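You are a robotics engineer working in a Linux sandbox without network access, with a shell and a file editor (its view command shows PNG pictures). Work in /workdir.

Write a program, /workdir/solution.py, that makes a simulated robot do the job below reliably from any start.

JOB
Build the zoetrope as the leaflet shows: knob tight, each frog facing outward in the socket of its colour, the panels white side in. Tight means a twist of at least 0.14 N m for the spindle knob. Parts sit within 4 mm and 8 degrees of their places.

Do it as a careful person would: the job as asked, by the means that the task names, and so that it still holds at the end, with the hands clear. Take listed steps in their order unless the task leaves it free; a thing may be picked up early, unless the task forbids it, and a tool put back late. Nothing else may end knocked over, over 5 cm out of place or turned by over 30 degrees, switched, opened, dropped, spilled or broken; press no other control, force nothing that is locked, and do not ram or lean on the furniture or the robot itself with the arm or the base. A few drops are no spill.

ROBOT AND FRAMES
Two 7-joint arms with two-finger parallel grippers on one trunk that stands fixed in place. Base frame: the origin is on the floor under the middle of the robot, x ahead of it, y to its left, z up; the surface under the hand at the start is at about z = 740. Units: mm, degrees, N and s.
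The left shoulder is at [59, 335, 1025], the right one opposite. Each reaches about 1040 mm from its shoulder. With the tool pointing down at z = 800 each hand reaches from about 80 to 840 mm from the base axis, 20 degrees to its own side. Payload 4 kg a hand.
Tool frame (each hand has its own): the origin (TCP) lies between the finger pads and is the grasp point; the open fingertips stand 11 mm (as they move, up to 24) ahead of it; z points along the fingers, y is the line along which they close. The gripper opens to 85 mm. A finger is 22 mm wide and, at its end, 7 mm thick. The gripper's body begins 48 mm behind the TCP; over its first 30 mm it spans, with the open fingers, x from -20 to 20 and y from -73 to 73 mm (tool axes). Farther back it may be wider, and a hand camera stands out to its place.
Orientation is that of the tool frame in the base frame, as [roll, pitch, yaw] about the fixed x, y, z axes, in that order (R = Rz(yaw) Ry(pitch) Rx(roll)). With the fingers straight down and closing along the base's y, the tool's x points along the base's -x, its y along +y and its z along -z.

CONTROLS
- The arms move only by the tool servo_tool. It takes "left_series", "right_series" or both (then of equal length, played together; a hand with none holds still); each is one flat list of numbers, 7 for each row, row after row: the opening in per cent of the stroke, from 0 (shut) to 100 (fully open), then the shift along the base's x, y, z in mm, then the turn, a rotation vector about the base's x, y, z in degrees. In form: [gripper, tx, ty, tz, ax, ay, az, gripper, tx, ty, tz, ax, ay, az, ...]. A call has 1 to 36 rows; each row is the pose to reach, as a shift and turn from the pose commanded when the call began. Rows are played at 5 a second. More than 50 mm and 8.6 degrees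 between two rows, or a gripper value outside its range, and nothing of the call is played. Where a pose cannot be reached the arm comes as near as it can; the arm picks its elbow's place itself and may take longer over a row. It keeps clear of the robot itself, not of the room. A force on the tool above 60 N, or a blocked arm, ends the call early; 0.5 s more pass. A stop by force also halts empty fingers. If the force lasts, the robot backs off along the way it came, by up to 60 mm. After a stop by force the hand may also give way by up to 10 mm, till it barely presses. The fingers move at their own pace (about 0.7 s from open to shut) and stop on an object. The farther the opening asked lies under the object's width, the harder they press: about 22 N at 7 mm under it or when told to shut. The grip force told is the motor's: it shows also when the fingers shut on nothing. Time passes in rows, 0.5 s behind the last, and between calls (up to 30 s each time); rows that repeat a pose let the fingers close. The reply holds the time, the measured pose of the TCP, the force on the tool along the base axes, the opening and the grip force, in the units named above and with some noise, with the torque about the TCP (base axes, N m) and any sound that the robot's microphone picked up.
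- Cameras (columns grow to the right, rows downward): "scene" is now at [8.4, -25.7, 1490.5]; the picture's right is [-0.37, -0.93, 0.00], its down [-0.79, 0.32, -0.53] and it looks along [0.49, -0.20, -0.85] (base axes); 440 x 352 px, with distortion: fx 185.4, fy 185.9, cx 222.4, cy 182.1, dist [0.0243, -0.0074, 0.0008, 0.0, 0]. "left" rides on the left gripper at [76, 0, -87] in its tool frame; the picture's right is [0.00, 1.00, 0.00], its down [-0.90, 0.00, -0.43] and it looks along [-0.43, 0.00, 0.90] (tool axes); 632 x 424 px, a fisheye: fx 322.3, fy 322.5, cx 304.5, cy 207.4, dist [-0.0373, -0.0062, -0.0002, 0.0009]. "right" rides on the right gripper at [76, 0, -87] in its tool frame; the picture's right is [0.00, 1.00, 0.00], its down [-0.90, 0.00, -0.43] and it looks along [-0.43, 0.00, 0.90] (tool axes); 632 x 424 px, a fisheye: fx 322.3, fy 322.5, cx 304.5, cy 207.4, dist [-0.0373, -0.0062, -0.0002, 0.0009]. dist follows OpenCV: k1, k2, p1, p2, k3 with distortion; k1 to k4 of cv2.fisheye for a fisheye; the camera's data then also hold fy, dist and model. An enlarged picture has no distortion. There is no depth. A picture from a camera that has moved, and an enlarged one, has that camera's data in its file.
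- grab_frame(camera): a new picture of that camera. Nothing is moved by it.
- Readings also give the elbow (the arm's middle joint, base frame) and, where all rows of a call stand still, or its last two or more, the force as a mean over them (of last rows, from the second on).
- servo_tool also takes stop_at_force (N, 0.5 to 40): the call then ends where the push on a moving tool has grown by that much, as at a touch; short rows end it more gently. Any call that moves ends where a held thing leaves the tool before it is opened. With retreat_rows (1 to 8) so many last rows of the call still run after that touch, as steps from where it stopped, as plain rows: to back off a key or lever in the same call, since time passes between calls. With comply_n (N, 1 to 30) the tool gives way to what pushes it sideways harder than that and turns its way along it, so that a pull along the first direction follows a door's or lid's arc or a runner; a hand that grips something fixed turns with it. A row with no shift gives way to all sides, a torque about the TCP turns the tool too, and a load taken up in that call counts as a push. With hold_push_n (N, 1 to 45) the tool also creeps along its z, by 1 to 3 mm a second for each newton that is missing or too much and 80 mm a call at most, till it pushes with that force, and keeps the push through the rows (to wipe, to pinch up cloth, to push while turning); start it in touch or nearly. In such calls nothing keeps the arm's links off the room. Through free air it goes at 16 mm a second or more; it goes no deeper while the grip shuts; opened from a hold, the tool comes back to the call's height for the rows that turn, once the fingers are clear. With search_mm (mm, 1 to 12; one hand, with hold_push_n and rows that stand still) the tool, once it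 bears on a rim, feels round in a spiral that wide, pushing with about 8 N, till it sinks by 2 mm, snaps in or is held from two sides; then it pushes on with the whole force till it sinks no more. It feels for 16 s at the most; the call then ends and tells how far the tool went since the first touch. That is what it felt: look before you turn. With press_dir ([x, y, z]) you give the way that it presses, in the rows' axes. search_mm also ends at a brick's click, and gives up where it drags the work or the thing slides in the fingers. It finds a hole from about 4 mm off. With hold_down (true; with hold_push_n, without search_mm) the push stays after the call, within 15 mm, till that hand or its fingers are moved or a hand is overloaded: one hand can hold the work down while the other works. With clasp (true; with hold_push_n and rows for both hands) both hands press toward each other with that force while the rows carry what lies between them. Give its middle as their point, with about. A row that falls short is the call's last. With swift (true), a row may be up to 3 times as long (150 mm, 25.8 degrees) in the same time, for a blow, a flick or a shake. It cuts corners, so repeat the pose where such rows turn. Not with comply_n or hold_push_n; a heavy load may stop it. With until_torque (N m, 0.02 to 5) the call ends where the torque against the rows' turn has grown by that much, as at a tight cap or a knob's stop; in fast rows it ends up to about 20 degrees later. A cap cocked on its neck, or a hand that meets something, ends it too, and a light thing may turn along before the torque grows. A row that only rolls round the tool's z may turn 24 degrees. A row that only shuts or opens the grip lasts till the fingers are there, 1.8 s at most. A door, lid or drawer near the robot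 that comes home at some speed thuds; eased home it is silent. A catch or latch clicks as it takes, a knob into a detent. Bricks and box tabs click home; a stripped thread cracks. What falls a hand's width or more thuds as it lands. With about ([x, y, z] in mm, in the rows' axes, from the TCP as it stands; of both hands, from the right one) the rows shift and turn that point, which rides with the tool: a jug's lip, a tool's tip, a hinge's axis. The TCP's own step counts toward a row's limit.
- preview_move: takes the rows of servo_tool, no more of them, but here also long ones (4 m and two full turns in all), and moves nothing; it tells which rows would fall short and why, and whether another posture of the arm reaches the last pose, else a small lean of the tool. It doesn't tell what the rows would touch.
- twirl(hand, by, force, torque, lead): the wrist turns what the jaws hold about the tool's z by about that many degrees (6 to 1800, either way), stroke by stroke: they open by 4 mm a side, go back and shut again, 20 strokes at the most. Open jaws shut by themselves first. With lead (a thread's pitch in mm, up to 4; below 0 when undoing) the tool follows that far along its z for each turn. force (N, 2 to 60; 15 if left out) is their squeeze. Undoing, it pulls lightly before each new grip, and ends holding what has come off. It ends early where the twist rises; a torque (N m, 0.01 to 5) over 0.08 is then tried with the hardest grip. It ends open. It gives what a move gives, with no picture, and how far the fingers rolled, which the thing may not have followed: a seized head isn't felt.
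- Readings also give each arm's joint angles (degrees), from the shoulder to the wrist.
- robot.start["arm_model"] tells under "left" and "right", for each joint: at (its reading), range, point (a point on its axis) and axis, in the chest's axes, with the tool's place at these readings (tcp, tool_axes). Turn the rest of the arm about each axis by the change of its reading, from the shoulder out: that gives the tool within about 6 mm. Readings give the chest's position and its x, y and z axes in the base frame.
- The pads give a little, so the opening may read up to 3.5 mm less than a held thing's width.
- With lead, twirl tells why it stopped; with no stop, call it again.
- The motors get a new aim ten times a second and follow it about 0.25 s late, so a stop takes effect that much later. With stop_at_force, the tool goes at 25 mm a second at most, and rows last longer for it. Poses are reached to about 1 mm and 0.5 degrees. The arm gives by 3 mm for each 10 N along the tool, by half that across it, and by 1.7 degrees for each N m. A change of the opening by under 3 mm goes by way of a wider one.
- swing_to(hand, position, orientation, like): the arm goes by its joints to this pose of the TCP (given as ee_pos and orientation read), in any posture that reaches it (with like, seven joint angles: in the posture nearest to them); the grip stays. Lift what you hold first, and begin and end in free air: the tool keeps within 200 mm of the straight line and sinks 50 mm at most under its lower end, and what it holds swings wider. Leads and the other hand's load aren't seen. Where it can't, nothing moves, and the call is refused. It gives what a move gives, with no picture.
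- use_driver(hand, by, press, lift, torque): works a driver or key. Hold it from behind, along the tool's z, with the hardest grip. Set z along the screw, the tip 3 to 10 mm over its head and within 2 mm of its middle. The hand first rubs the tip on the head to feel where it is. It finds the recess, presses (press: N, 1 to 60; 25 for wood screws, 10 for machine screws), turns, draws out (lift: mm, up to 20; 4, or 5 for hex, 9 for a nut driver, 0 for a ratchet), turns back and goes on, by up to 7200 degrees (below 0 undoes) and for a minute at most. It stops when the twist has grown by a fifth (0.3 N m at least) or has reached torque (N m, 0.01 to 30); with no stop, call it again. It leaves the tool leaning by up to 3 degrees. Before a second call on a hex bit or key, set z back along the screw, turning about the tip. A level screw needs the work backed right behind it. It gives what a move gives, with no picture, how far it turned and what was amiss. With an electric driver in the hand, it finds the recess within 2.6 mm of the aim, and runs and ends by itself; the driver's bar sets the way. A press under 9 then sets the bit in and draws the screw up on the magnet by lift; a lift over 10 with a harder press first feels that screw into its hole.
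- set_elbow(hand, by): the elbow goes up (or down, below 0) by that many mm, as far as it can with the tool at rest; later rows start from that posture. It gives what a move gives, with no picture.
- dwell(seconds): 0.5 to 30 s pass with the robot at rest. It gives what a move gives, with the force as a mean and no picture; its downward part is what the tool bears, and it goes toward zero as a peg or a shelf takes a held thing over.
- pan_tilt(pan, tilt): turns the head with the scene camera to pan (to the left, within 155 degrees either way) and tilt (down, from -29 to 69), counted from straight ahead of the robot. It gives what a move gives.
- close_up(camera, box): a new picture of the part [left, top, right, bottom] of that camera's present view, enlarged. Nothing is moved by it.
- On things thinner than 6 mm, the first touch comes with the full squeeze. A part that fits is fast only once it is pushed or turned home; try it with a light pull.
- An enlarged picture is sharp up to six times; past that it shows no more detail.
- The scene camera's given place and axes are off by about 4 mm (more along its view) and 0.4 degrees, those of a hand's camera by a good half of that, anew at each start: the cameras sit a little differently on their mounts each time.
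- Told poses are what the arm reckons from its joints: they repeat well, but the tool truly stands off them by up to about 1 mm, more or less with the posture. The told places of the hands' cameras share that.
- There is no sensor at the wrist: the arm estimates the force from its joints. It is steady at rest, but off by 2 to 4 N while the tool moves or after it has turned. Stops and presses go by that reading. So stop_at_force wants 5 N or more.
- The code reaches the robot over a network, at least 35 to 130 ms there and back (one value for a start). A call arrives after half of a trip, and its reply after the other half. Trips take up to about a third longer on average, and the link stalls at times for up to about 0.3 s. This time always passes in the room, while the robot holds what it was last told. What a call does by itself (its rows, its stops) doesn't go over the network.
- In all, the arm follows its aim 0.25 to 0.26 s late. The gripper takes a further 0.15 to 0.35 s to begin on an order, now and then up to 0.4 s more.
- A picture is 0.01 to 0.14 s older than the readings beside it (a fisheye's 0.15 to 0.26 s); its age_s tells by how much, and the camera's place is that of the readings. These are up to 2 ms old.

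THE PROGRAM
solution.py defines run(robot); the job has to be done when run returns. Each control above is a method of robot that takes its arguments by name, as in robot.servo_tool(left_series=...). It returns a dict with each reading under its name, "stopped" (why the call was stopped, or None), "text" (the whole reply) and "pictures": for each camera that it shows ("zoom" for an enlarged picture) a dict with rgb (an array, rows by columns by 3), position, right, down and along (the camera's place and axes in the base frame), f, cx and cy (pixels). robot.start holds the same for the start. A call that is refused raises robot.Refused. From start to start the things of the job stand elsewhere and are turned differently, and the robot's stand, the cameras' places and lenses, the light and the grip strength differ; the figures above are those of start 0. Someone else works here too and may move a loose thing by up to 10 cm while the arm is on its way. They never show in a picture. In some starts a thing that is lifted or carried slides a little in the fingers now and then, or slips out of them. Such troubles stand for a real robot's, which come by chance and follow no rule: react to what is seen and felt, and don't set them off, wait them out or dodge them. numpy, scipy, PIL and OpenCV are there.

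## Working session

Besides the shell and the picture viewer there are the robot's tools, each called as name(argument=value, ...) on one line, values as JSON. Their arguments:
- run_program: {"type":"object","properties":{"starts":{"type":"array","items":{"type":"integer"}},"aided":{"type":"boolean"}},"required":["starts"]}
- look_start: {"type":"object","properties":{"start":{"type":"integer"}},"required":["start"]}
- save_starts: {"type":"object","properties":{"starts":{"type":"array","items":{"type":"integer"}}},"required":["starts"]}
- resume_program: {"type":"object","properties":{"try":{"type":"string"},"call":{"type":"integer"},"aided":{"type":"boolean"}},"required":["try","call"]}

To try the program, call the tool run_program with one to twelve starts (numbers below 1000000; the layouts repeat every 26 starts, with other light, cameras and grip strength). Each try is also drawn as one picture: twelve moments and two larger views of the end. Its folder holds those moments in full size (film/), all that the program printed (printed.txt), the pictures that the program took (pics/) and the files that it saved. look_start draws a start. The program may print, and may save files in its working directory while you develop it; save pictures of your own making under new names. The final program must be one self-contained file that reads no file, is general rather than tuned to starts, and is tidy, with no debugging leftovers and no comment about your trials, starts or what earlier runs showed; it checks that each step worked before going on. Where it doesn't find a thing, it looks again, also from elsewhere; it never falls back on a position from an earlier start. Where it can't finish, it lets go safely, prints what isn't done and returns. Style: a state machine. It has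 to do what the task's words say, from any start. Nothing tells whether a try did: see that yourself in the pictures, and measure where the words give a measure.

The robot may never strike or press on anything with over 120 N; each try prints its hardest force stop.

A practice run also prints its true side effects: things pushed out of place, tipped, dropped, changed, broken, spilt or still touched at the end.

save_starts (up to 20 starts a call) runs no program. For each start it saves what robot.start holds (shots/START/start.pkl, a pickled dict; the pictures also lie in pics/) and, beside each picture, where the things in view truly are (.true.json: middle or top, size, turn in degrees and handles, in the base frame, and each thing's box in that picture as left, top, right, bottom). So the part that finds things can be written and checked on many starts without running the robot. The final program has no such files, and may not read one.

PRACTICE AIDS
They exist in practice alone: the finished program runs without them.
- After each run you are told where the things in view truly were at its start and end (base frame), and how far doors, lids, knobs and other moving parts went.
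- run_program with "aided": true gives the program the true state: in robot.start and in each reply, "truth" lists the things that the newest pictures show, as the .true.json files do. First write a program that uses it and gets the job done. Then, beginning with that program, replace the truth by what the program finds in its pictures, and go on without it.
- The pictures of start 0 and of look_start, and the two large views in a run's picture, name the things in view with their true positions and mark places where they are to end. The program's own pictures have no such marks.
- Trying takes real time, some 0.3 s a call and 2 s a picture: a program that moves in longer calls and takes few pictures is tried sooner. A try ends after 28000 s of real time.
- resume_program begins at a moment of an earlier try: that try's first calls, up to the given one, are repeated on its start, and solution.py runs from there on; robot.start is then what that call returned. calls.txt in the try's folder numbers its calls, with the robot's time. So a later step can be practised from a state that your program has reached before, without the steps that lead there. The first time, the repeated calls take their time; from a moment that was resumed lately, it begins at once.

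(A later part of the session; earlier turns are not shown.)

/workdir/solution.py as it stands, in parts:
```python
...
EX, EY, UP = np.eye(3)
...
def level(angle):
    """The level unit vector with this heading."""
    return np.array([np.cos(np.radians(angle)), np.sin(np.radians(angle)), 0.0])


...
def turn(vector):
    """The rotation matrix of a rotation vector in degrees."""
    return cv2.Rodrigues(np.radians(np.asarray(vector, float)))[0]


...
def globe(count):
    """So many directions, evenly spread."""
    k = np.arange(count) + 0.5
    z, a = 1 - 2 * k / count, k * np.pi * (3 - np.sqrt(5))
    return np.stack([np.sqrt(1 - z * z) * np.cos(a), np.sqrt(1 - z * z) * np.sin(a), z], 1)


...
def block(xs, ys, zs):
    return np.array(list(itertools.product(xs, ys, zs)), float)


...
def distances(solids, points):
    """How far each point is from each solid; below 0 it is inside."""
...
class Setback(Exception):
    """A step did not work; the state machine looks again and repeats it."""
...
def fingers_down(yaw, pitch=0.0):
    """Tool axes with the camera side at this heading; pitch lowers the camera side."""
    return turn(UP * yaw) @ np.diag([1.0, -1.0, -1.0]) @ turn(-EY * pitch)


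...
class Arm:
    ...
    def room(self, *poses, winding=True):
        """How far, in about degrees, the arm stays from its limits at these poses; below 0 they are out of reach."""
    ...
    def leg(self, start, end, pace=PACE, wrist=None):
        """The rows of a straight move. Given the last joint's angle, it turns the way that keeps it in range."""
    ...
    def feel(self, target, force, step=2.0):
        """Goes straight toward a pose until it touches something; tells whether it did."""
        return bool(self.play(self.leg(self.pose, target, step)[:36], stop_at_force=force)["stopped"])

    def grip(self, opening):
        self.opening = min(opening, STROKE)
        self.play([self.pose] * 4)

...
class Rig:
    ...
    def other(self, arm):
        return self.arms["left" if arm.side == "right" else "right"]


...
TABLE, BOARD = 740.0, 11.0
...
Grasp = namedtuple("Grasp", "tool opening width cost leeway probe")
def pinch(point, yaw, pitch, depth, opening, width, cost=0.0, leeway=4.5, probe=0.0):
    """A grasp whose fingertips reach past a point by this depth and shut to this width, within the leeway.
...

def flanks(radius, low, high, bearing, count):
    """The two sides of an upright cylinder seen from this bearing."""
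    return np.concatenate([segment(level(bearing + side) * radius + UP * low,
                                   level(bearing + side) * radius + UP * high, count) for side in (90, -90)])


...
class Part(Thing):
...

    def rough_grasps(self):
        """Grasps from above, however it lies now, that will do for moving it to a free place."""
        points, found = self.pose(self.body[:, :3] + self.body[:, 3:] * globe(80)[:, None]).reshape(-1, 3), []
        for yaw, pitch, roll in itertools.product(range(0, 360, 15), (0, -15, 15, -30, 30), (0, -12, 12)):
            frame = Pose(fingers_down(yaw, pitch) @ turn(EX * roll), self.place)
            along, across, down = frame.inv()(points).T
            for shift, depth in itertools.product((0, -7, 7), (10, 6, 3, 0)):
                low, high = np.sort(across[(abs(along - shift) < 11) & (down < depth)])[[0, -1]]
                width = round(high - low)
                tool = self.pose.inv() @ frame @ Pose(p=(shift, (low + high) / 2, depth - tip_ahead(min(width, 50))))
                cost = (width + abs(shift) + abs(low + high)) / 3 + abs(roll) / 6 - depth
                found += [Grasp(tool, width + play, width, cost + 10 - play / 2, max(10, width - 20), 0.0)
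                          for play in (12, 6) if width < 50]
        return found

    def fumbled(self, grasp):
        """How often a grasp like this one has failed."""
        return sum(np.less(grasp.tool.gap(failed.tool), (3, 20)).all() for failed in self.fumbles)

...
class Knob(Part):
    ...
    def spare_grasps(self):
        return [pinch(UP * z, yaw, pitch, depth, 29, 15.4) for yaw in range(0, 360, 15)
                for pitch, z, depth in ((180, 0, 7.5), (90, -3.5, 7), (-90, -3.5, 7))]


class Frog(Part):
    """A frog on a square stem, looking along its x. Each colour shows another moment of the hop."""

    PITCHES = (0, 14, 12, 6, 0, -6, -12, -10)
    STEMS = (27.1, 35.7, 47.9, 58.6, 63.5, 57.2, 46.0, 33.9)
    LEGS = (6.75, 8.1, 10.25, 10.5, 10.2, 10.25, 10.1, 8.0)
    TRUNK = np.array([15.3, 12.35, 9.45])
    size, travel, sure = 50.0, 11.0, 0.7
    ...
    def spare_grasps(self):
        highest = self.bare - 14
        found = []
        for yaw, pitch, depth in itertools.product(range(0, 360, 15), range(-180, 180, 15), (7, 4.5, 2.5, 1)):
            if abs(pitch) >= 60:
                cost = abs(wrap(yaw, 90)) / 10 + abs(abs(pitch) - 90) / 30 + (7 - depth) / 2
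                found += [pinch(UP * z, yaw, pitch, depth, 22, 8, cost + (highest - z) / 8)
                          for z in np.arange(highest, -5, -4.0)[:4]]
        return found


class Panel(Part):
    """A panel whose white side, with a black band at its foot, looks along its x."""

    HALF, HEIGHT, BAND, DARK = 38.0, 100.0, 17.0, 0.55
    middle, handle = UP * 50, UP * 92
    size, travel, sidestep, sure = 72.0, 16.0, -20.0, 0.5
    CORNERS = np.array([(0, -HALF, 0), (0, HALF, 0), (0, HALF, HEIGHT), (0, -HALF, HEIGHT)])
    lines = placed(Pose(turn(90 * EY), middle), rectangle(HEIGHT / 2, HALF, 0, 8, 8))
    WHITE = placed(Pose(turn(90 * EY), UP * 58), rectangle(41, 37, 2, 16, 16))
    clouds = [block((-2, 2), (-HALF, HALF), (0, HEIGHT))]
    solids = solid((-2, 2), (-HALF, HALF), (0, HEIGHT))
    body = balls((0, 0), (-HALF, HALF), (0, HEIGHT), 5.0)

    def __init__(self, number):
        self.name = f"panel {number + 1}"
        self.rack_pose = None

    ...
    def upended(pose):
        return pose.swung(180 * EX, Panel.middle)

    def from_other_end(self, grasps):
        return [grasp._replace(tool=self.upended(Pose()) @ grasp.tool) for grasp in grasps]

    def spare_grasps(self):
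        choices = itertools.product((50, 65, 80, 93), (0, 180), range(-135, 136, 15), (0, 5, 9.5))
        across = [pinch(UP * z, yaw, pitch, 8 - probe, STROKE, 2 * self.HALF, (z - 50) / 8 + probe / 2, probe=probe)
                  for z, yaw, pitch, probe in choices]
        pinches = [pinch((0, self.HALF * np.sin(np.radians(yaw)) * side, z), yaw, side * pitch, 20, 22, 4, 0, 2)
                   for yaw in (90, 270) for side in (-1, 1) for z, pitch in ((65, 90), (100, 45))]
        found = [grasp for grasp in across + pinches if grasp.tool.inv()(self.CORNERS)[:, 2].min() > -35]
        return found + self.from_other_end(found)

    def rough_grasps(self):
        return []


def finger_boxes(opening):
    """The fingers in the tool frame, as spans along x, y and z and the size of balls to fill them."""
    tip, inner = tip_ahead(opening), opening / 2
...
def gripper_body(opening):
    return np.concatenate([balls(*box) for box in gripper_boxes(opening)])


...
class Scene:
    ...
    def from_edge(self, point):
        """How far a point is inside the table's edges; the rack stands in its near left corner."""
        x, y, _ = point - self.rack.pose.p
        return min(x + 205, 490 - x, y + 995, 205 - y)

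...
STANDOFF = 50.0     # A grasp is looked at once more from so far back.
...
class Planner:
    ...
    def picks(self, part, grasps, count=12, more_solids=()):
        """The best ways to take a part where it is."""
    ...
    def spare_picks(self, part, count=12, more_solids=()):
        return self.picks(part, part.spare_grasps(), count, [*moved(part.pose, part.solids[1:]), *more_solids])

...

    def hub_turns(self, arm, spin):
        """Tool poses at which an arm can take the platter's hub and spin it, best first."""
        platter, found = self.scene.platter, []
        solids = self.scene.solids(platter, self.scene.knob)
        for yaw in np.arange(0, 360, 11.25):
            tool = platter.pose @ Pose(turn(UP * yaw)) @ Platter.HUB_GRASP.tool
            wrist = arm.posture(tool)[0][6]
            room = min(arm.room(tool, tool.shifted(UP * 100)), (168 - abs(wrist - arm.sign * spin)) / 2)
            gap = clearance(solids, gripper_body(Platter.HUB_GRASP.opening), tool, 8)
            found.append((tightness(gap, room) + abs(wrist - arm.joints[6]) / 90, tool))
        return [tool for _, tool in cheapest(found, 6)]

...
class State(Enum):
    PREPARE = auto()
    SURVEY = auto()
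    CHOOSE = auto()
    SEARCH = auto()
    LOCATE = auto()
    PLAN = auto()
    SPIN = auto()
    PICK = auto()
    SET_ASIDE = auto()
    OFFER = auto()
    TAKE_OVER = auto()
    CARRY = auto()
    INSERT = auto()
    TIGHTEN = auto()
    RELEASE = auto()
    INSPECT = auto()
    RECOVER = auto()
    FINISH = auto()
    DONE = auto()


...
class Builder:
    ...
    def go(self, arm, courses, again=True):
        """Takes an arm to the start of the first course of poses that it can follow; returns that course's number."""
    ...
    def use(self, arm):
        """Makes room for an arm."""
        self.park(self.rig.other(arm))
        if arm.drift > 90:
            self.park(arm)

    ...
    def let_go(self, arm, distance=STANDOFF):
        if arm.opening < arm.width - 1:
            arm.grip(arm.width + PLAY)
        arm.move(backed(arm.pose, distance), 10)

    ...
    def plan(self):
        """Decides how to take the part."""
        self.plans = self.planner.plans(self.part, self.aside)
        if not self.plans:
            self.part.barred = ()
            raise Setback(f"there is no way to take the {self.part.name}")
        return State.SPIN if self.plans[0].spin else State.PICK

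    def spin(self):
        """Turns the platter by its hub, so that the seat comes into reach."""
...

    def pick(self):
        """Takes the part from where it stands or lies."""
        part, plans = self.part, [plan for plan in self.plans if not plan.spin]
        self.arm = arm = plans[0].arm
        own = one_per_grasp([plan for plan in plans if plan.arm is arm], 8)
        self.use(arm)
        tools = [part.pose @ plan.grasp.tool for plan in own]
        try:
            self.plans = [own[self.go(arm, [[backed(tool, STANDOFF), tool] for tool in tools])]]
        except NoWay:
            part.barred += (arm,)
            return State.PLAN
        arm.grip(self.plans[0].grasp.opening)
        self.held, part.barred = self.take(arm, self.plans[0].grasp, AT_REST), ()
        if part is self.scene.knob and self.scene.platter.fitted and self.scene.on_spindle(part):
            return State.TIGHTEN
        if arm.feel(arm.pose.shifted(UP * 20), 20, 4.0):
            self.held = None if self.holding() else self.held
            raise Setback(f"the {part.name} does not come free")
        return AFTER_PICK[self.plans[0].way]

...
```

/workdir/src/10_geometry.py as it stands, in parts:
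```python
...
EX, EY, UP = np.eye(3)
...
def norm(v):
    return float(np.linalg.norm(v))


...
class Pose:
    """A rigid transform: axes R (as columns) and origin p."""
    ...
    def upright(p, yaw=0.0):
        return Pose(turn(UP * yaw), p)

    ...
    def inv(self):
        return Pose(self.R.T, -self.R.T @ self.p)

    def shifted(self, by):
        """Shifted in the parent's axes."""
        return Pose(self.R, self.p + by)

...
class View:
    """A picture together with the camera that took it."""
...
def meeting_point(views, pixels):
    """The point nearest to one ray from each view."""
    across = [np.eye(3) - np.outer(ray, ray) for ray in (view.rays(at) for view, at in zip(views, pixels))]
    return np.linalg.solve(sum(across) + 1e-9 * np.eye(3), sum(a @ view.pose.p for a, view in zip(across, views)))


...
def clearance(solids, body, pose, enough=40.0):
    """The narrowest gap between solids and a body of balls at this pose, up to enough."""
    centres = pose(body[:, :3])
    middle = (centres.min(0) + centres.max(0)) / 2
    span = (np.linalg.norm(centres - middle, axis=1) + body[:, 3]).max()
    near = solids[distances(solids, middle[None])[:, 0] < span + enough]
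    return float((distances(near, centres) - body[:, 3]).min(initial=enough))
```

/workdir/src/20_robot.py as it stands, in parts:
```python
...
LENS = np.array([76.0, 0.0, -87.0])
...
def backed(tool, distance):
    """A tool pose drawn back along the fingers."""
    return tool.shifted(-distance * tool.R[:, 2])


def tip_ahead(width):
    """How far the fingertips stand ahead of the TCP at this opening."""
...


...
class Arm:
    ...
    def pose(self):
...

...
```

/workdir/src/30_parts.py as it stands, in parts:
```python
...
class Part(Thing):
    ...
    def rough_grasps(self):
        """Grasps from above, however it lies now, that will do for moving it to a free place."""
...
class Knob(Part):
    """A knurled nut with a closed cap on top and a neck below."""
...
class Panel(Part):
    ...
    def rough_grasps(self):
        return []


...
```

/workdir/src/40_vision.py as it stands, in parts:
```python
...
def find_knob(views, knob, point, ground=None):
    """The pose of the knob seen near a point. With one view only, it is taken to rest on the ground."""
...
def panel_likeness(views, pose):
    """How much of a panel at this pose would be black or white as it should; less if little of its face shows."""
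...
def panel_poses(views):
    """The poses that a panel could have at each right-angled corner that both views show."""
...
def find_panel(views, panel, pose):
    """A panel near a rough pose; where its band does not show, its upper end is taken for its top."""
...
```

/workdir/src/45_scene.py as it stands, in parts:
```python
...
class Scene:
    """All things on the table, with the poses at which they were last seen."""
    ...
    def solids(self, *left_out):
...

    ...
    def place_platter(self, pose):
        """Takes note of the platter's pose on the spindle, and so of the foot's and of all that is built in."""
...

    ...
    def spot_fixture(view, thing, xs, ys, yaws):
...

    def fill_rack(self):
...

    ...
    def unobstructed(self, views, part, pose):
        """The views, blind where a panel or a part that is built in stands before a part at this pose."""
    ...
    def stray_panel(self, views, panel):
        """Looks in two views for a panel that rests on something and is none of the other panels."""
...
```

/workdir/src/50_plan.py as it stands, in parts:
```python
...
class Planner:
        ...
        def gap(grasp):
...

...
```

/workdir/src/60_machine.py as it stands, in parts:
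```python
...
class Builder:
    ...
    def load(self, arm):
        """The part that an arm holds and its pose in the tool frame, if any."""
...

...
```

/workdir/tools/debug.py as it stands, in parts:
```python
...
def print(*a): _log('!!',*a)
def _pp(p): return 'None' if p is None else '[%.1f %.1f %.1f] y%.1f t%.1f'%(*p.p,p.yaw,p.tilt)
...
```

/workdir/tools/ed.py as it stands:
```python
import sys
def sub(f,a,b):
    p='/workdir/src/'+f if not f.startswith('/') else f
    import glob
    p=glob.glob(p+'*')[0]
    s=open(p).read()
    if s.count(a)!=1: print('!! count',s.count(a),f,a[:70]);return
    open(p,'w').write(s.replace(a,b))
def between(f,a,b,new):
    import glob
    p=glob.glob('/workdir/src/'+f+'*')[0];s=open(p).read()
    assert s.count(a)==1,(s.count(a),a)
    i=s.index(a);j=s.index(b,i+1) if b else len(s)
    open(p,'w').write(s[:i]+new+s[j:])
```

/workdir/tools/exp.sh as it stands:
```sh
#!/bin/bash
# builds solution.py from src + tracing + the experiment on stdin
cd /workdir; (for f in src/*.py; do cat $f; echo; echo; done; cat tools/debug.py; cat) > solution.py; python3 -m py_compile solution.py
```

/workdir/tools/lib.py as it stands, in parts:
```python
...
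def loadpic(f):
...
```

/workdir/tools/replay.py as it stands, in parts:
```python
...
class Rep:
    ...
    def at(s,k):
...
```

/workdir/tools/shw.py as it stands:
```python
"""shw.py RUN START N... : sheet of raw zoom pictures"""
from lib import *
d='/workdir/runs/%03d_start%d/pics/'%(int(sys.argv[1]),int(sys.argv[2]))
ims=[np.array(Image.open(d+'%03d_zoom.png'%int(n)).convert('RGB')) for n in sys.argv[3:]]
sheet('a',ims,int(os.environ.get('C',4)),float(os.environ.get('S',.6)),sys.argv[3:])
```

```bash
cd /workdir/tools; S=.5 python3 shw.py 27 124 593 595 598 600 601 614 616 620 622 1044 1046 640; sed -n 88,222p ../src/10_geometry.py; sed -n 310,469p ../src/10_geometry.py
```

```text
def told_camera(picture):
    axes = np.stack([picture["right"], picture["down"], picture["along"]], 1)
    return Pose(Rotation.from_matrix(axes).as_matrix(), picture["position"])


class View:
    """A picture together with the camera that took it."""

    def __init__(self, picture, mount_error=Pose(), cast=(1.0, 1.0, 1.0)):
        self.rgb = np.minimum(picture["rgb"][..., :3] * np.divide(max(cast), cast) + 0.5, 255).astype(np.uint8)
        self.told = told_camera(picture)
        self.pose = self.told @ mount_error
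        self.focal = np.array([picture["f"], picture.get("fy", picture["f"])], float)
        self.centre = np.array([picture["cx"], picture["cy"]], float)
        self.model = picture.get("model")
        self.dist = np.asarray(picture.get("dist", np.zeros(5)), float)
        self.size = np.array(self.rgb.shape[1::-1])
        self.smooth = cv2.GaussianBlur(self.rgb.astype(np.float32), (0, 0), 0.8)
        self.blind = None

    @property
    def grid(self):
        return np.stack(np.meshgrid(*map(np.arange, self.size)), -1)

    def pale(self):
        """How bright the paler things in the picture are."""
        return np.percentile(self.smooth.min(2), 80)

    def tints(self):
        """For each pixel, the logarithms of red over green and of blue over green."""
        logs = np.log(self.smooth + 8)
        return logs[..., ::2] - logs[..., 1:2]

    def _spread(self, angle):
        """Distance from the picture's centre, over f, of a ray at this angle."""
        k = self.dist
        if self.model == "fisheye":
            a2 = angle * angle
            return angle * (1 + a2 * (k[0] + a2 * (k[1] + a2 * (k[2] + a2 * k[3]))))
        r = np.tan(np.minimum(angle, 1.1 if self.model else 1.55))
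        return r * (1 + r * r * (k[0] + r * r * k[1]))

    def project(self, points):
        q = (np.asarray(points, float) - self.pose.p) @ self.pose.R
        side = np.hypot(q[..., 0], q[..., 1]) + 1e-9
        scale = self._spread(np.arctan2(side, q[..., 2])) / side
        return q[..., :2] * scale[..., None] * self.focal + self.centre

    def rays(self, pixels):
        q = (np.asarray(pixels, float) - self.centre) / self.focal
        r = np.hypot(q[..., 0], q[..., 1]) + 1e-9
        if self.model:
            table = np.linspace(0, 1.4 if self.model == "fisheye" else 1.1, 600)
            angle = np.interp(r, self._spread(table), table)
        else:
            angle = np.arctan(r)
        local = np.concatenate([q * (np.sin(angle) / r)[..., None], np.cos(angle)[..., None]], -1)
        return local @ self.pose.R.T

    def on_level(self, pixels, z):
        """Where the rays of these pixels meet the level plane at height z."""
        rays = self.rays(pixels)
        return self.pose.p + rays * ((z - self.pose.p[2]) / rays[..., 2])[..., None]

    def scale(self, point):
        """Pixels per mm near a point."""
        side = unit(np.cross(np.asarray(point) - self.pose.p, self.pose.R[:, 1]))
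        return norm(self.project(point + side) - self.project(point))

    def shows(self, pixels, margin=3):
        inside = np.all((pixels >= margin) & (pixels <= self.size - 1 - margin), -1)
        return inside if self.blind is None else inside & (self.sample(pixels, self.blind) == 0)

    def sample(self, pixels, image=None):
        image = self.smooth if image is None else image
        pixels = np.asarray(pixels, np.float32)
        count = pixels[..., 0].size
        padded = np.zeros((count // 1000 + 1, 1000, 2), np.float32)
        padded.reshape(-1, 2)[:count] = pixels.reshape(-1, 2)
        values = cv2.remap(image, padded, None, cv2.INTER_LINEAR, borderMode=cv2.BORDER_REPLICATE)
        return values.reshape((-1,) + image.shape[2:])[:count].reshape(pixels.shape[:-1] + image.shape[2:])

    def showing(self, mask):
        """The same camera with a mask for its picture."""
        twin = copy.copy(self)
        twin.smooth = cv2.GaussianBlur(np.dstack([mask, mask]).astype(np.float32) * 100, (0, 0), 1.0)
        return twin

    def drawn(self, clouds):
        """The mask of the pixels that these convex bodies, given in the base frame, cover."""
        mask = np.zeros(self.rgb.shape[:2], np.uint8)
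        for cloud in clouds:
            ahead = cloud[(cloud - self.pose.p) @ self.pose.R[:, 2] > 10]
            if len(ahead) > 2:
                Outline(ahead, Pose(), self).fill(mask)
        return mask

    def without(self, clouds):
        """The same view, blind where these convex bodies cover it."""
        twin = copy.copy(self)
        twin.blind = cv2.dilate(self.drawn(clouds) | (0 if self.blind is None else self.blind), np.ones((5, 5)))
        return twin

    def around(self, point, radius, scale):
        """The part of the picture around a point, with so many pixels per mm there."""
        along = unit(point - self.pose.p)
        right = unit(np.cross(self.pose.R[:, 1], along))
        size = int(2 * radius * scale)
        part = redrawn([self], right, along, scale * norm(point - self.pose.p), [size / 2] * 2, [size] * 2)
        part.blind = 1 - self.shows(self.project(self.pose.p + part.rays(part.grid)), 0).astype(np.uint8)
        part.pale = self.pale
        return part


def redrawn(views, right, along, focal, centre, size):
    """Views taken from one place, joined into the picture of another camera there."""
    picture = dict(rgb=np.zeros((size[1], size[0], 3), np.uint8), position=views[0].pose.p, right=right,
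                   down=np.cross(along, right), along=along, f=focal, cx=centre[0], cy=centre[1])
    blank = View(picture)
    rays, inmost = blank.rays(blank.grid), np.zeros(size[::-1])
    for view in views:
        corners = view.rays(view.size * np.array([(0, 0), (0, 1), (1, 0), (1, 1)]))
        near = np.nonzero(rays @ view.pose.R[:, 2] > (corners @ view.pose.R[:, 2]).min())
        pixels = view.project(view.pose.p + rays[near])
        depth = np.minimum(pixels, view.size - 1 - pixels).min(-1)
        better = depth > inmost[near]
        where = near[0][better], near[1][better]
        picture["rgb"][where], inmost[where] = view.sample(pixels[better], view.rgb), depth[better]
    return View(picture)


def meeting_point(views, pixels):
    """The point nearest to one ray from each view."""
    return np.concatenate(found)


def find_edges(view, edges, reach, floor=2.5):
    """Looks across each model edge, up to reach pixels, for a step in colour.

    Returns the pixels found, the edges' normals and which edges were found.
    """
    at = view.project(edges[:, 0])
    along = unit(view.project(edges[:, 0] + 0.2 * edges[:, 1]) - at)
    normal = along[:, ::-1] * [1, -1]
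    steps = np.arange(-np.ceil(reach) - 1.5, np.ceil(reach) + 1.75, 0.5)
    lanes = np.array([-2.0, -1.0, 0.0, 1.0, 2.0])
    grid = (at[:, None, None] + steps[None, :, None, None] * normal[:, None, None]
            + lanes[None, None, :, None] * along[:, None, None])
    profile = view.sample(grid).mean(2)
    slope = np.linalg.norm(profile[:, 2:] - profile[:, :-2], axis=2)
    inner, offsets = slope[:, 1:-1], steps[2:-2]
    peaks = (inner >= slope[:, :-2]) & (inner >= slope[:, 2:]) & (inner > floor)
    merit = peaks * np.sqrt(inner) * np.exp(-0.7 * (offsets / reach) ** 2)
    rows, best = np.arange(len(at)), merit.argmax(1)
    before, peak, after = (slope[rows, best + i] for i in range(3))
    shift = offsets[best] + np.clip(0.25 * (after - before) / (2 * peak - before - after + 1e-6), -0.5, 0.5)
    found = (merit[rows, best] > 0) & view.shows(at, 3 + reach)
    return at + shift[:, None] * normal, normal, found


def solve(residuals, start, rounds=4, soft=None, prior=None):
    """Gauss-Newton fit. Residuals past soft count less; prior holds values near zero."""
    x = np.array(start, float)
    stiffness = np.zeros(len(x)) if prior is None else np.asarray(prior, float) ** 2
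    for _ in range(rounds):
        r = residuals(x)
        J = np.stack([(residuals(x + 0.02 * e) - r) / 0.02 for e in np.eye(len(x))], 1)
        weight = np.ones(len(r)) if soft is None else 1 / (1 + (r / soft) ** 2) ** 1.5
        normal = J.T @ (J * weight[:, None]) + np.diag(stiffness + 1e-6)
        step = np.linalg.solve(normal, -J.T @ (r * weight) - stiffness * x)
        x += step
        if np.abs(step).max() < 0.003:
            break
    return x


def fit_edges(views, model, start, reach, prior, tolerance):
    """Fits the values x of model(x, view), a set of edges, to the edges within reach (mm) in the views.

    Returns the values and the share of the model's edges that then lie within the tolerance.
    """
    matches, shown = [], 0
    for view in views:
        edges = model(start, view)
        scale = view.scale(edges[:, 0].mean(0))
        matches.append((view, scale) + find_edges(view, edges, max(2.0, reach * scale)))
        shown += view.shows(view.project(edges[:, 0]), 3 + reach * scale).sum()

    def residuals(values):
        return np.concatenate([((view.project(model(values, view)[ok, 0]) - pixels[ok]) * normal[ok]).sum(1) / scale
                               for view, scale, pixels, normal, ok in matches])

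    if sum(match[4].sum() for match in matches) < 2 * len(start) + 2:
        return start, 0.0
    grain = 0.7 / min(match[1] for match in matches)
    x = solve(residuals, start, 4, max(grain, reach * 0.4), prior)
    return x, float((np.abs(residuals(x)) < max(tolerance, grain)).sum() / max(shown, 1))


Fit = namedtuple("Fit", "pose merit")

ROUND = (0, 0, 30, 30, 30, 30)
LEVEL = (0, 0, 30, 30, 30, 0)
STANDING = (0, 0, 0.1, 30, 30, 0)
STIFF = (0.3, 0.3, 0.3, 0.1, 0.1, 0.1)
FREE = (0.02,) * 6


def fit_pose(views, edges, pose, reaches, prior=FREE, frame=None, tolerance=0.3):
    """Refines the pose of a rigid thing. edges(pose, view) gives its edges in its own frame.

    prior tells how firmly it is held along and about the axes of frame, else of its own.
    """
    frame = frame or pose
    inside = frame.inv() @ pose
    step, share = np.zeros(6), 0.0
    for reach in reaches:
        own = {view: placed(inside, edges(frame.nudged(step) @ inside, view)) for view in views}
        seen = [view for view in views if len(own[view])]
        if not seen:
            return Fit(pose, 0.0)
        step, share = fit_edges(seen, lambda x, view: placed(frame.nudged(x), own[view]), step, reach, prior, tolerance)
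    return Fit(frame.nudged(step) @ inside, share)


@functools.lru_cache(4)
def edge_field(view):
    """For each pixel, the doubled direction of the edge that runs there; the clearer the edge, the longer it is."""
    logs = cv2.GaussianBlur(np.log(view.smooth + 30), (0, 0), 1.0)
    slopes = cv2.Sobel(logs, -1, 1, 0) + 1j * cv2.Sobel(logs, -1, 0, 1)
    field = -(slopes ** 2).sum(2) / ((abs(slopes) ** 2).sum(2) + 0.08)
    return cv2.GaussianBlur(np.dstack([field.real, field.imag]).astype(np.float32), (0, 0), 2.0)


def hunt(views, lines, places, yaws, frame=Pose()):
    """For each yaw in a frame, the pose at that place where these edges run best along those seen; the best first."""
    fields, found = [edge_field(view) for view in views], []
    places = frame(places)
    for yaw in yaws:
        turned, merit = Pose(frame.R @ turn(UP * yaw)), 0.0
        edges = placed(turned, lines)
        for view, field in zip(views, fields):
            at = view.project(places[:, None] + edges[:, 0])
            along = unit(view.project(places[:, None] + edges.sum(1)) - at) @ [1, 1j]
            merit = merit + (view.sample(at, field) @ [1, -1j] * along ** 2 * view.shows(at)).real.mean(1)
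        found.append(Fit(turned.shifted(places[merit.argmax()]), merit.max()))
    return [fit.pose for fit in sorted(found, key=lambda fit: -fit.merit)]


def solid(xs, ys, zs, rounding=0.0, frame=Pose()):
    """A box with rounded upright edges, as one row: axes, middle, half sizes, rounding."""
    spans = np.array([xs, ys, zs], float)
    return np.r_[frame.R.ravel(), frame(spans.mean(1)), np.ptp(spans, axis=1) / 2, rounding][None]


def post(radius, low, high):
    return solid((-radius, radius), (-radius, radius), (low, high), radius)


def moved(pose, solids):
    axes = pose.R @ solids[:, :9].reshape(-1, 3, 3)
    return np.c_[axes.reshape(-1, 9), pose(solids[:, 9:12]), solids[:, 12:]]


def distances(solids, points):
    """How far each point is from each solid; below 0 it is inside."""
    local = (points[None] - solids[:, None, 9:12]) @ solids[:, :9].reshape(-1, 3, 3)
    rounding = solids[:, None, 15]
    x, y, z = np.moveaxis(np.abs(local) - solids[:, None, 12:15], -1, 0)

    def corner(a, b):
        return np.hypot(np.maximum(a, 0), np.maximum(b, 0)) + np.minimum(np.maximum(a, b), 0)

    return corner(corner(x + rounding, y + rounding) - rounding, z)


def balls(xs, ys, zs, radius):
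    """Balls that fill a box, as rows of centre and radius."""
    def spread(low, high):
        slack = max(0.0, (high - low) / 2 - radius)
        return (low + high) / 2 + np.linspace(-slack, slack, 1 + int(np.ceil(slack / (0.85 * radius) - 0.05)))

    centres = block(spread(*xs), spread(*ys), spread(*zs))
    return np.c_[centres, np.full(len(centres), radius)]


def clearance(solids, body, pose, enough=40.0):
    """The narrowest gap between solids and a body of balls at this pose, up to enough."""
    centres = pose(body[:, :3])
    middle = (centres.min(0) + centres.max(0)) / 2
    span = (np.linalg.norm(centres - middle, axis=1) + body[:, 3]).max()
    near = solids[distances(solids, middle[None])[:, 0] < span + enough]
    return float((distances(near, centres) - body[:, 3]).min(initial=enough))
```

View /workdir/pics/a.png

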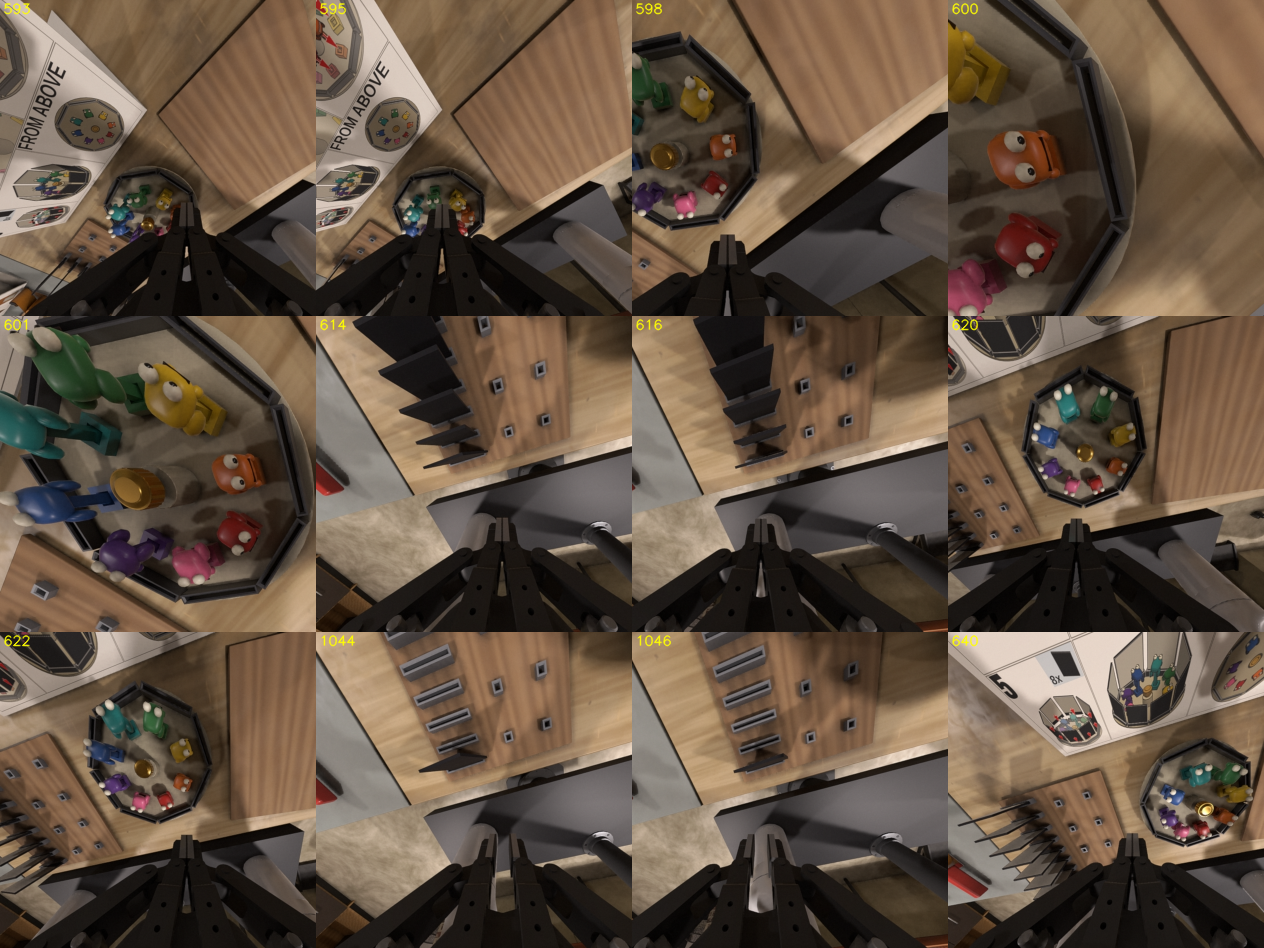

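```bash
cd /workdir/tools; ls; cat > /tmp/h124.py <<'E'
from replay import *; import lib; from lib import _pp,_U; lib._log=lambda *a:None
d='/workdir/runs/027_start124/pics/%03d_zoom.png'
def V(n): return View(loadpic(d%n),cast=(1.11,1,.87))
def scene124(late):
    s=Scene();s.rack.pose=Pose.upright((384,298.7,740),.75);s.fill_rack();s.platter.fitted=True;s.place_platter(Pose.upright((428,-110,772),-81-90))
    s.spot_fixture(V(15),s.leaflet,(480, 900), (-450, 200), np.arange(-20, 21, 2.5))
    s.panels[0].pose=None
    if late:
        for p in s.panels: p.pose=None
    return s
E
cat > /tmp/e.py <<'E'
exec(open('/tmp/h124.py').read())
for a,b,late in ((614,616,0),(1044,1046,1),(1077,1079,1),(625,627,0),(630,632,0),(1054,1056,1),(1059,1061,1)):
    s=scene124(late);p=s.panels[0];vs=[V(a),V(b)]
    t=time.time();f=s.stray_panel(vs,p);print(a,_pp(f.pose),'%.2f'%f.merit,time.time()-t)
    g=find_panel(s.unobstructed(vs,p,p.rack_pose),p,p.rack_pose.shifted(UP*8));print('   from slot',_pp(g.pose),'%.2f'%g.merit,panel_likeness(vs,g.pose),clearance(s.solids(p),p.body,g.pose))
    print('   near',[(_pp(q)) for q in panel_poses(vs) if norm(q(p.middle)-(254,297,809))<20][:4])
E
PYTHONPATH=$PYTHONPATH:. python3 /tmp/e.py
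```

```text
base.py
c1.py
c2.py
c3.py
cal8.pkl
cal8f.pkl
collect.py
debug.py
drop.py
ed.py
exp.sh
f1.py
final.sh
fit1.py
fit2.py
fit3.py
fit4.py
fit5.py
fit6.py
fit7.py
g1.py
g2.py
h1.py
h2.py
h3.py
h4.py
h5.py
h6.py
h7.py
k1.py
k2.py
k3.py
k4.py
k5.py
k6.py
k7.py
k8.py
k9.py
kin.py
lastloc.py
lib.py
mont.py
moves.py
one.py
p1.py
p10.py
p11.py
p12.py
p2.py
p3.py
p4.py
p5.py
p6.py
p7.py
p8.py
p9.py
pics.py
replay.py
rerun.py
s1.py
s2.py
s3.py
sb.sh
shw.py
sim.py
slides.py
st.sh
t1.py
t2.py
tq.sh
tr.sh
truth.py
v1.py
w1.py
w2.py
w3.py
w4.py
w5.py
x.py
614 [248.7 132.5 772.7] y-73.0 t107.1 0.22 8.239527940750122
   from slot [254.4 288.3 914.3] y-0.0 t169.4 0.33 0.2114490901133888 28.841725687473705
   near ['[262.0 267.1 827.9] y171.3 t122.6', '[251.0 279.4 776.8] y-8.7 t36.2']
1044 [436.6 258.3 788.2] y174.5 t94.1 0.33 9.772165060043335
   from slot [252.3 262.3 779.4] y-1.5 t25.3 -0.09 0.2208924940134621 -0.22643242351045956
   near ['[269.2 269.5 763.2] y153.8 t27.1']
1077 [246.7 289.1 755.1] y0.7 t14.3 0.93 13.499928712844849
   from slot [246.6 289.3 755.0] y0.5 t14.2 0.92 0.9953703703703708 -6.987718049306
   near ['[254.4 311.3 851.8] y0.1 t166.2', '[252.9 339.3 805.9] y-179.9 t76.4', '[267.8 308.2 863.0] y1.7 t165.5', '[237.9 343.9 796.4] y-177.6 t75.3']
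625 [327.4 266.8 873.1] y-161.0 t126.2 0.44 16.156253337860107
   from slot [255.3 280.9 757.8] y0.6 t21.6 0.29 0.6224159179508282 -7.094796404504047
   near []
630 [329.0 122.6 748.1] y-87.4 t65.9 0.30 6.114190101623535
   from slot [252.6 301.5 778.4] y-1.2 t4.5 0.38 0.6841675523584191 11.490884740674005
   near ['[260.8 314.0 873.3] y-179.2 t166.2', '[253.4 266.6 826.5] y0.8 t103.3', '[254.5 312.3 854.7] y-179.2 t166.2', '[255.9 263.7 833.8] y0.9 t103.8']
1054 [477.2 -2.0 822.3] y-81.6 t87.4 0.62 11.221022129058838
   from slot [258.0 298.8 869.4] y4.3 t175.2 0.43 0.27716069311286473 3.730450929657877
   near []
1059 [485.3 254.0 785.0] y-174.1 t75.4 0.37 7.962957382202148
   from slot [266.1 292.7 909.1] y6.3 t168.1 0.12 0.22863744578691492 40.0
   near []
```

```bash
cd /workdir/tools; cat > /tmp/e.py <<'E'
from replay import *; import lib; from lib import _pp,_U; lib._log=lambda *a:None
d='/workdir/runs/027_start119/pics/%03d_zoom.png'
def V(n): return View(loadpic(d%n),cast=(1.11,1,.87))
k=Knob();vs=[V(119),V(121)]
pt=meeting_point(vs,[v.size*np.array(f) for v,f in zip(vs,((.39,.47),(.5,.58)))]);print(pt)
f=find_knob(vs,k,pt);print(_pp(f.pose),f.merit,f.pose(k.middle));k.pose=f.pose
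cam=V(126).pose
mount=Pose(np.array([[0,1,0],[-.9,0,-.43],[-.43,0,.9]]).T/np.array([1,.9974,.9974]),LENS)
tool=backed(cam@mount.inv(),-50);print(_pp(tool));print('axis in tool',tool.R.T@f.pose.R[:,2],'mid',tool.inv()(k.place),tip_ahead(28))
for g in sorted(k.rough_grasps(),key=lambda g:sum((k.pose@g.tool).gap(tool)))[:4]: print((k.pose@g.tool).gap(tool),g[1:])
pickle.dump((f.pose.R,f.pose.p),open('/tmp/k119.pkl','wb'))
E
PYTHONPATH=$PYTHONPATH:. python3 /tmp/e.py; cd ..; grep -h "fingers shut\|does not come free\|met something" runs/02[2-6]_*/trace.txt | sort | uniq -c
```

```text
[ 421.9 -239.1  750.8]
[405.4 -237.0 754.2] y84.5 t92.2 0.898989898989899 [ 421.8 -238.5  753.6]
[421.8 -236.0 768.4] y-44.8 t179.9
axis in tool [ 0.8 -0.6  0. ] mid [ 1.8  1.7 14.8] 24.03688953158209
(2.6205489883687836, 0.1776799044441893) (40, 28, np.float64(3.3428748398367727), 10, 0.0)
(2.6205489883687836, 0.1776799044441893) (34, 28, np.float64(6.342874839836773), 10, 0.0)
(4.114229110854492, 0.1776799044441893) (40, 28, np.float64(7.342874839836773), 10, 0.0)
(4.114229110854492, 0.1776799044441893) (34, 28, np.float64(10.342874839836773), 10, 0.0)
      1 !! pick: the blue frog does not come free
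      2 !! pick: the fingers met something on the way to the orange frog
      6 !! pick: the fingers met something on the way to the red frog
      1 !! pick: the fingers shut to 0 mm, which is not the knob
      1 !! pick: the fingers shut to 0 mm, which is not the orange frog
      1 !! pick: the fingers shut to 0 mm, which is not the panel 1
      1 !! pick: the fingers shut to 0 mm, which is not the panel 4
      2 !! pick: the fingers shut to 0 mm, which is not the panel 6
      1 !! pick: the fingers shut to 0 mm, which is not the pink frog
      2 !! pick: the fingers shut to 0 mm, which is not the red frog
      1 !! pick: the fingers shut to 10 mm, which is not the panel 2
      1 !! pick: the fingers shut to 18 mm, which is not the pink frog
      1 !! pick: the fingers shut to 2 mm, which is not the panel 1
      1 !! pick: the fingers shut to 68 mm, which is not the panel 1
      1 !! pick: the fingers shut to 71 mm, which is not the panel 3
     12 !! spin: the fingers met something on the way to the hub
```

```bash
cd /workdir/tools; cat > /tmp/e.py <<'E'
from ed import *
# rough grasps move to Frog, with a stability term; the knob gets its own
between('30','''    def rough_grasps(self):
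        """Grasps from above, however it lies now''','''    def fumbled(self''','''    def rough_grasps(self):
        """Grasps that will do for moving it to a free place, however it lies now."""
        return []

''')
sub('30','''        return found + self.from_other_end(found)

    def rough_grasps(self):
        return []
''','''        return found + self.from_other_end(found)

    def touches(self):
        """Poses of the half-open fingers with both their tips on one of its faces."""
        faces = [Pose(turn(45 * x * EY), (x, y, z)) for x, y, z in block((-2, 2), (0, -14, 14), (50, 26, 74))]
        return [carried(face, pinch(np.zeros(3), yaw, pitch, 0, 28, 28, norm(face.p - self.middle) / 8))
                for face in faces for yaw in range(0, 360, 30) for pitch in (0, -20, 20)]
''')
sub('30','''def flanks(radius''','''def carried(pose, grasp):
    """A grasp that is given in the frame of a pose."""
    return grasp._replace(tool=pose @ grasp.tool)


def flanks(radius''')
sub('30','''        return [grasp._replace(tool=self.upended(Pose()) @ grasp.tool) for grasp in grasps]''','''        return [carried(self.upended(Pose()), grasp) for grasp in grasps]''')
sub('30','''(90, -3.5, 7), (-90, -3.5, 7))]
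''','''(90, -3.5, 7), (-90, -3.5, 7))]

    def rough_grasps(self):
        """Square across its knurl, or from end to end; out of any other grasp it may jump."""
        across = [(Pose(turn(UP * yaw), self.middle), 27.8) for yaw in range(0, 360, 15)]
        lengthwise = [(Pose(turn(EX * side), UP * self.HEIGHT / 2), self.HEIGHT) for side in (-90, 90)]
        return [carried(frame, pinch(np.zeros(3), 0, pitch, depth, width + play, width, 15 - depth - play / 3))
                for frame, width in across + lengthwise
                for pitch, depth, play in itertools.product(range(0, 360, 15), (10, 6, 3), (14, 7))]
''')
sub('30','''                          for z in np.arange(highest, -5, -4.0)[:4]]
        return found
''','''                          for z in np.arange(highest, -5, -4.0)[:4]]
        return found

    def rough_grasps(self):
        """From above; best where the pads touch it at places that face each other."""
        points, found = self.pose(self.body[:, :3] + self.body[:, 3:] * globe(80)[:, None]).reshape(-1, 3), []
        for yaw, pitch, roll in itertools.product(range(0, 360, 15), (0, -15, 15, -30, 30), (0, -12, 12)):
            frame = Pose(fingers_down(yaw, pitch) @ turn(EX * roll), self.place)
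            seen = frame.inv()(points)
            for shift, depth in itertools.product((0, -7, 7), (10, 6, 3, 0)):
                along, across, _ = seen[(abs(seen[:, 0] - shift) < 11) & (seen[:, 2] < depth)].T
                low, high = across.min(), across.max()
                left, right, width = along[across < low + 1], along[across > high - 1], round(high - low)
                skew = max(0.0, left.min() - right.max(), right.min() - left.max())
                tool = self.pose.inv() @ frame @ Pose(p=(shift, (low + high) / 2, depth - tip_ahead(min(width, 50))))
                cost = (width + 2 * skew + abs(shift) + abs(low + high)) / 3 + abs(roll) / 6 - depth
                found += [Grasp(tool, width + play, width, cost + 10 - play / 2, max(10, width - 20), 0.0)
                          for play in (12, 6) if width < 50]
        return found
''')
sub('50','''    def hub_turns(self''','''    def drags(self, panel):
        """Ways, the shortest first, to draw a panel along the table to where it can be taken: a touch and that pose."""
        solids, start = self.scene.solids(panel), panel.pose
        touches = self.picks(panel, panel.touches(), 40) if start(panel.CORNERS)[:, 2].max() < TABLE + 35 else []

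        def gaps(pose):
            return np.minimum(distances(solids, pose(panel.body[:, :3])).min(1), 9)

        def can_be_taken(pose):
            panel.pose = pose
            picks, panel.pose = self.spare_picks(panel, 1), start
            return picks and picks[0].cost < 16

        def keeps_clear(touch, course):
            tools, body = [pose @ touch.grasp.tool for pose in course], gripper_body(touch.grasp.opening)
            return touch.arm.room(*tools) > 0 and all(clearance(solids, body, tool, 8) > 1 for tool in tools)

        least = gaps(start) - 1
        for length, spin, bearing in itertools.product(range(30, 211, 30), (0, 40, -40), range(0, 360, 15)):
            course = [Pose(turn(UP * spin * t), start(panel.middle) + level(bearing) * length * t)
                      @ Pose(start.R) @ Pose(p=-panel.middle) for t in np.linspace(1, 0, length // 15 + 3)]
            if touches and self.scene.from_edge(course[0](panel.middle)) > 70 and all(
                    (gaps(pose) > least).all() for pose in course):
                touch = next((touch for touch in touches if keeps_clear(touch, course)), None)
                if touch and can_be_taken(course[0]):
                    yield touch, course[0]

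    def hub_turns(self''')
sub('60','''    SPIN = auto()
''','''    SPIN = auto()
    DRAG = auto()
''')
sub('60','''            self.part.barred = ()
            raise Setback(f"there is no way to take the {self.part.name}")
''','''            self.part.barred = ()
            if isinstance(self.part, Panel):
                return State.DRAG
            raise Setback(f"there is no way to take the {self.part.name}")
''')
sub('60','''    def pick(self):''','''    def drag(self):
        """Draws a panel that lies where the fingers have no room into the open, with the fingertips on its face."""
        part = self.part
        touch, goal = next(self.planner.drags(part), (None, None))
        if not touch:
            raise Setback(f"there is no way to take the {part.name}")
        self.arm, tool = arm, _ = touch.arm, part.pose @ touch.grasp.tool
        self.use(arm)
        self.go(arm, [[backed(tool, STANDOFF), tool, goal @ touch.grasp.tool]])
        arm.grip(touch.grasp.opening)
        if arm.feel(backed(tool, 8), 8, 4.0) or not arm.feel(backed(tool, -10), 6, 1.0):
            raise Setback(f"the fingers did not come to rest on the {part.name}")
        arm.play(arm.leg(arm.pose, goal @ part.pose.inv() @ arm.pose, 6)[:36], hold_push_n=8)
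        part.pose = goal
        part.setbacks += 1
        self.let_go(arm)
        return State.CHOOSE

    def pick(self):''')
sub('60','''        self.arm, tool = arm, _ = touch.arm, part.pose @ touch.grasp.tool
''','''        self.arm = arm = touch.arm
        tool = part.pose @ touch.grasp.tool
''')
E
PYTHONPATH=$PYTHONPATH:. python3 /tmp/e.py
cat > /tmp/e.py <<'E'
from replay import *; import lib; from lib import _pp,_U; lib._log=lambda *a:None
for st,k in ((107,103),(108,172),(110,168)):
    R=Rep(26,st);b,s=R.at(k);p=b.part;print(st,s,R.snaps[k][1],_pp(p.pose),p.place,p.pose(p.CORNERS)[:,2],b.scene.foot.pose.p)
    t=time.time()
    for touch,goal in itertools.islice(b.planner.drags(p),3):
        print('  ',touch.arm.side,'%.1f'%touch.cost,_pp(p.pose@touch.grasp.tool),goal(p.middle)-p.place,goal.gap(p.pose)[1],time.time()-t)
    print(time.time()-t)
E
PYTHONPATH=$PYTHONPATH:. python3 /tmp/e.py; cat rerun.py | head -30; grep -l "_RESUME=(" ../runs/*/solution.py | tail -3
```

```text
107 State.PLAN 517 [736.9 176.8 748.3] y-178.4 t88.6 [730.9 127.2 749.6] [754.6 742.  744.5 757.1] [ 577.  -164.9  739.1]
   left 1.0 [727.0 128.4 775.2] y-6.7 t169.5 [29.   7.8  0. ] 39.99999999999998 2.214143991470337
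   left 1.0 [727.0 128.4 775.2] y-6.7 t169.5 [26. 15.  0.] 39.99999999999998 2.3568336963653564
   left 1.0 [727.0 128.4 775.2] y-6.7 t169.5 [42.4 42.4  0. ] 39.99999999999998 5.145663499832153
5.145854473114014
108 State.PLAN 830 [705.9 127.3 742.6] y-132.9 t89.2 [710.   77.4 743.3] [743.2 742.  743.4 744.6] [574.8 -27.8 740.9]
   left 7.1 [708.4 101.8 769.0] y34.7 t178.8 [-30.   0.   0.] 4.098653779571914e-15 0.7937071323394775
2.6565656661987305
110 State.PLAN 808 [624.9 49.1 745.3] y85.0 t87.2 [583.4  76.8 747.7] [748.6 742.  746.8 753.4] [514.  -34.7 739.9]
   left 12.9 [595.6 92.7 774.1] y56.9 t164.8 [58.  15.5  0. ] 39.999999999999986 2.0857064723968506
   left 13.0 [591.6 94.1 774.2] y86.0 t165.7 [ 58.  -15.5   0. ] 40.000000000000014 2.603590488433838
3.1450817584991455
"""rerun.py RUN STARTS(comma) STATES(comma) PARTREGEX : replays states offline and prints old and new merits"""
from replay import *
from replay import _pp
import re,lib,io
from multiprocessing import Pool
run=int(sys.argv[1])
def one(start):
    R=Rep(run,start);out=[];old=re.split(r'(?m)^== ',open(R.dir+'/trace.txt').read())[1:]
    for k,(name,n,sn) in enumerate(R.snaps[:-1]):
        if name in sys.argv[3].split(',') and re.search(sys.argv[4],sn['part'] or ''):
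            lib._LOG=io.StringIO();b,r=R.step(k);t=lib._LOG.getvalue();f=lambda t:' '.join(re.findall(r'refit m(\S+)',t))
            nx=R.snaps[k+1][2]['things'].get(sn['part'])
            out.append('%d/%d %s %s | %s -> %s'%(start,k,name[:4],(sn['part'] or '').replace(' frog',''),f(old[k]),f(t) if not os.environ.get('D') else ' '.join(re.findall(r'refit (.*) tip',t)))+(' | m%.2f -> %.2f %s'%(nx[1].get('merit',0),b.part.merit,_pp(b.part.pose)) if name=='LOCATE' else ''))
    return out
for o in Pool(2).imap(one,map(int,sys.argv[2].split(','))): print('\n'.join(o))
```

```bash
cd /workdir/tools; cat > res.sh <<'E'
#!/bin/bash
# res.sh RUN START SNAP [seconds] : debug build that resumes at a snapshot and stops when that part is fitted
cd /workdir/tools; python3 - "$@" <<'P' | ./exp.sh
import pickle,sys
D=pickle.load(open('/workdir/runs/%03d_start%d/rec.pkl'%(int(sys.argv[1]),int(sys.argv[2])),'rb'));s=D['snaps'][int(sys.argv[3])]
t=max(x[2].get('time',0) for x in D['rec'][:s[1]+1] if isinstance(x[2],dict))
print('_RESUME=%r'%(s,));print('_TMAX=%d'%(t+int((sys.argv+[400])[4])))
print('_STOP=lambda b,st:any(p.fitted for p in b.scene.parts if p.name==%r)'%s[2]['part'])
print('call',s[1],s[0],s[2]['part'],t,file=sys.stderr)
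P
E
chmod +x res.sh; ./res.sh 26 108 172; sed -n 829,831p ../runs/026_start108/calls.txt
```

```text
829 1582.1 s servo_tool
830 1582.2 s close_up
831 1595.9 s servo_toolcall 830 PLAN panel 1 1582.1
```

resume_program(try="026_start108", call=830, aided=true)

```text
start 108: the program ran to its end; ended at 1714 s after 68 calls; force stops 0; side effects: none; picture: runs/028_start108/film.png
truly, at the start (base frame, mm): zoetrope foot middle [576.0, -28.0, 781.0], turned 98.0 degrees; zoetrope platter middle [592.0, -386.0, 771.0], turned 87.0 degrees; hopping frog middle [783.0, 363.0, 761.0], turned 27.0 degrees; drum panel middle [422.0, 360.0, 801.0], turned -90.0 degrees; hopping frog middle [571.0, 458.0, 767.0], turned -65.0 degrees; drum panel middle [460.0, 360.0, 801.0], turned -90.0 degrees; hopping frog middle [427.0, 5.0, 773.0], turned -10.0 degrees; drum panel middle [498.0, 360.0, 801.0], turned -90.0 degrees; hopping frog middle [561.0, 275.0, 788.0], turned 177.0 degrees; drum panel middle [536.0, 360.0, 801.0], turned -90.0 degrees; hopping frog middle [426.0, -133.0, 779.0], turned 131.0 degrees; drum panel middle [574.0, 360.0, 801.0], turned -90.0 degrees; hopping frog middle [385.0, 333.0, 776.0], turned 79.0 degrees; drum panel middle [612.0, 360.0, 801.0], turned -90.0 degrees; hopping frog middle [369.0, 124.0, 770.0], turned -161.0 degrees; drum panel middle [650.0, 360.0, 801.0], turned -90.0 degrees
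truly, at the end (base frame, mm): zoetrope platter middle [575.0, -28.0, 792.0], turned 90.0 degrees; hopping frog middle [641.0, -28.0, 799.0], turned 90.0 degrees; drum panel middle [681.0, -28.0, 828.0], turned 90.0 degrees; hopping frog middle [622.0, 19.0, 805.0], turned 135.0 degrees; drum panel middle [649.0, 48.0, 828.0], turned 135.0 degrees; hopping frog middle [575.0, 39.0, 811.0], turned 180.0 degrees; drum panel middle [677.0, 75.0, 742.0], turned -175.0 degrees; hopping frog middle [528.0, 19.0, 815.0], turned -135.0 degrees; drum panel middle [574.0, 78.0, 828.0], turned -180.0 degrees; hopping frog middle [509.0, -28.0, 817.0], turned -90.0 degrees; drum panel middle [575.0, -134.0, 828.0], turned 0.0 degrees; hopping frog middle [529.0, -74.0, 814.0], turned -45.0 degrees; drum panel middle [500.0, -103.0, 828.0], turned -45.0 degrees; hopping frog middle [575.0, -93.0, 808.0], turned 0.0 degrees; drum panel middle [469.0, -28.0, 828.0], turned -90.0 degrees; hopping frog middle [621.0, -74.0, 802.0], turned 45.0 degrees
17 fitted loca:p1
```

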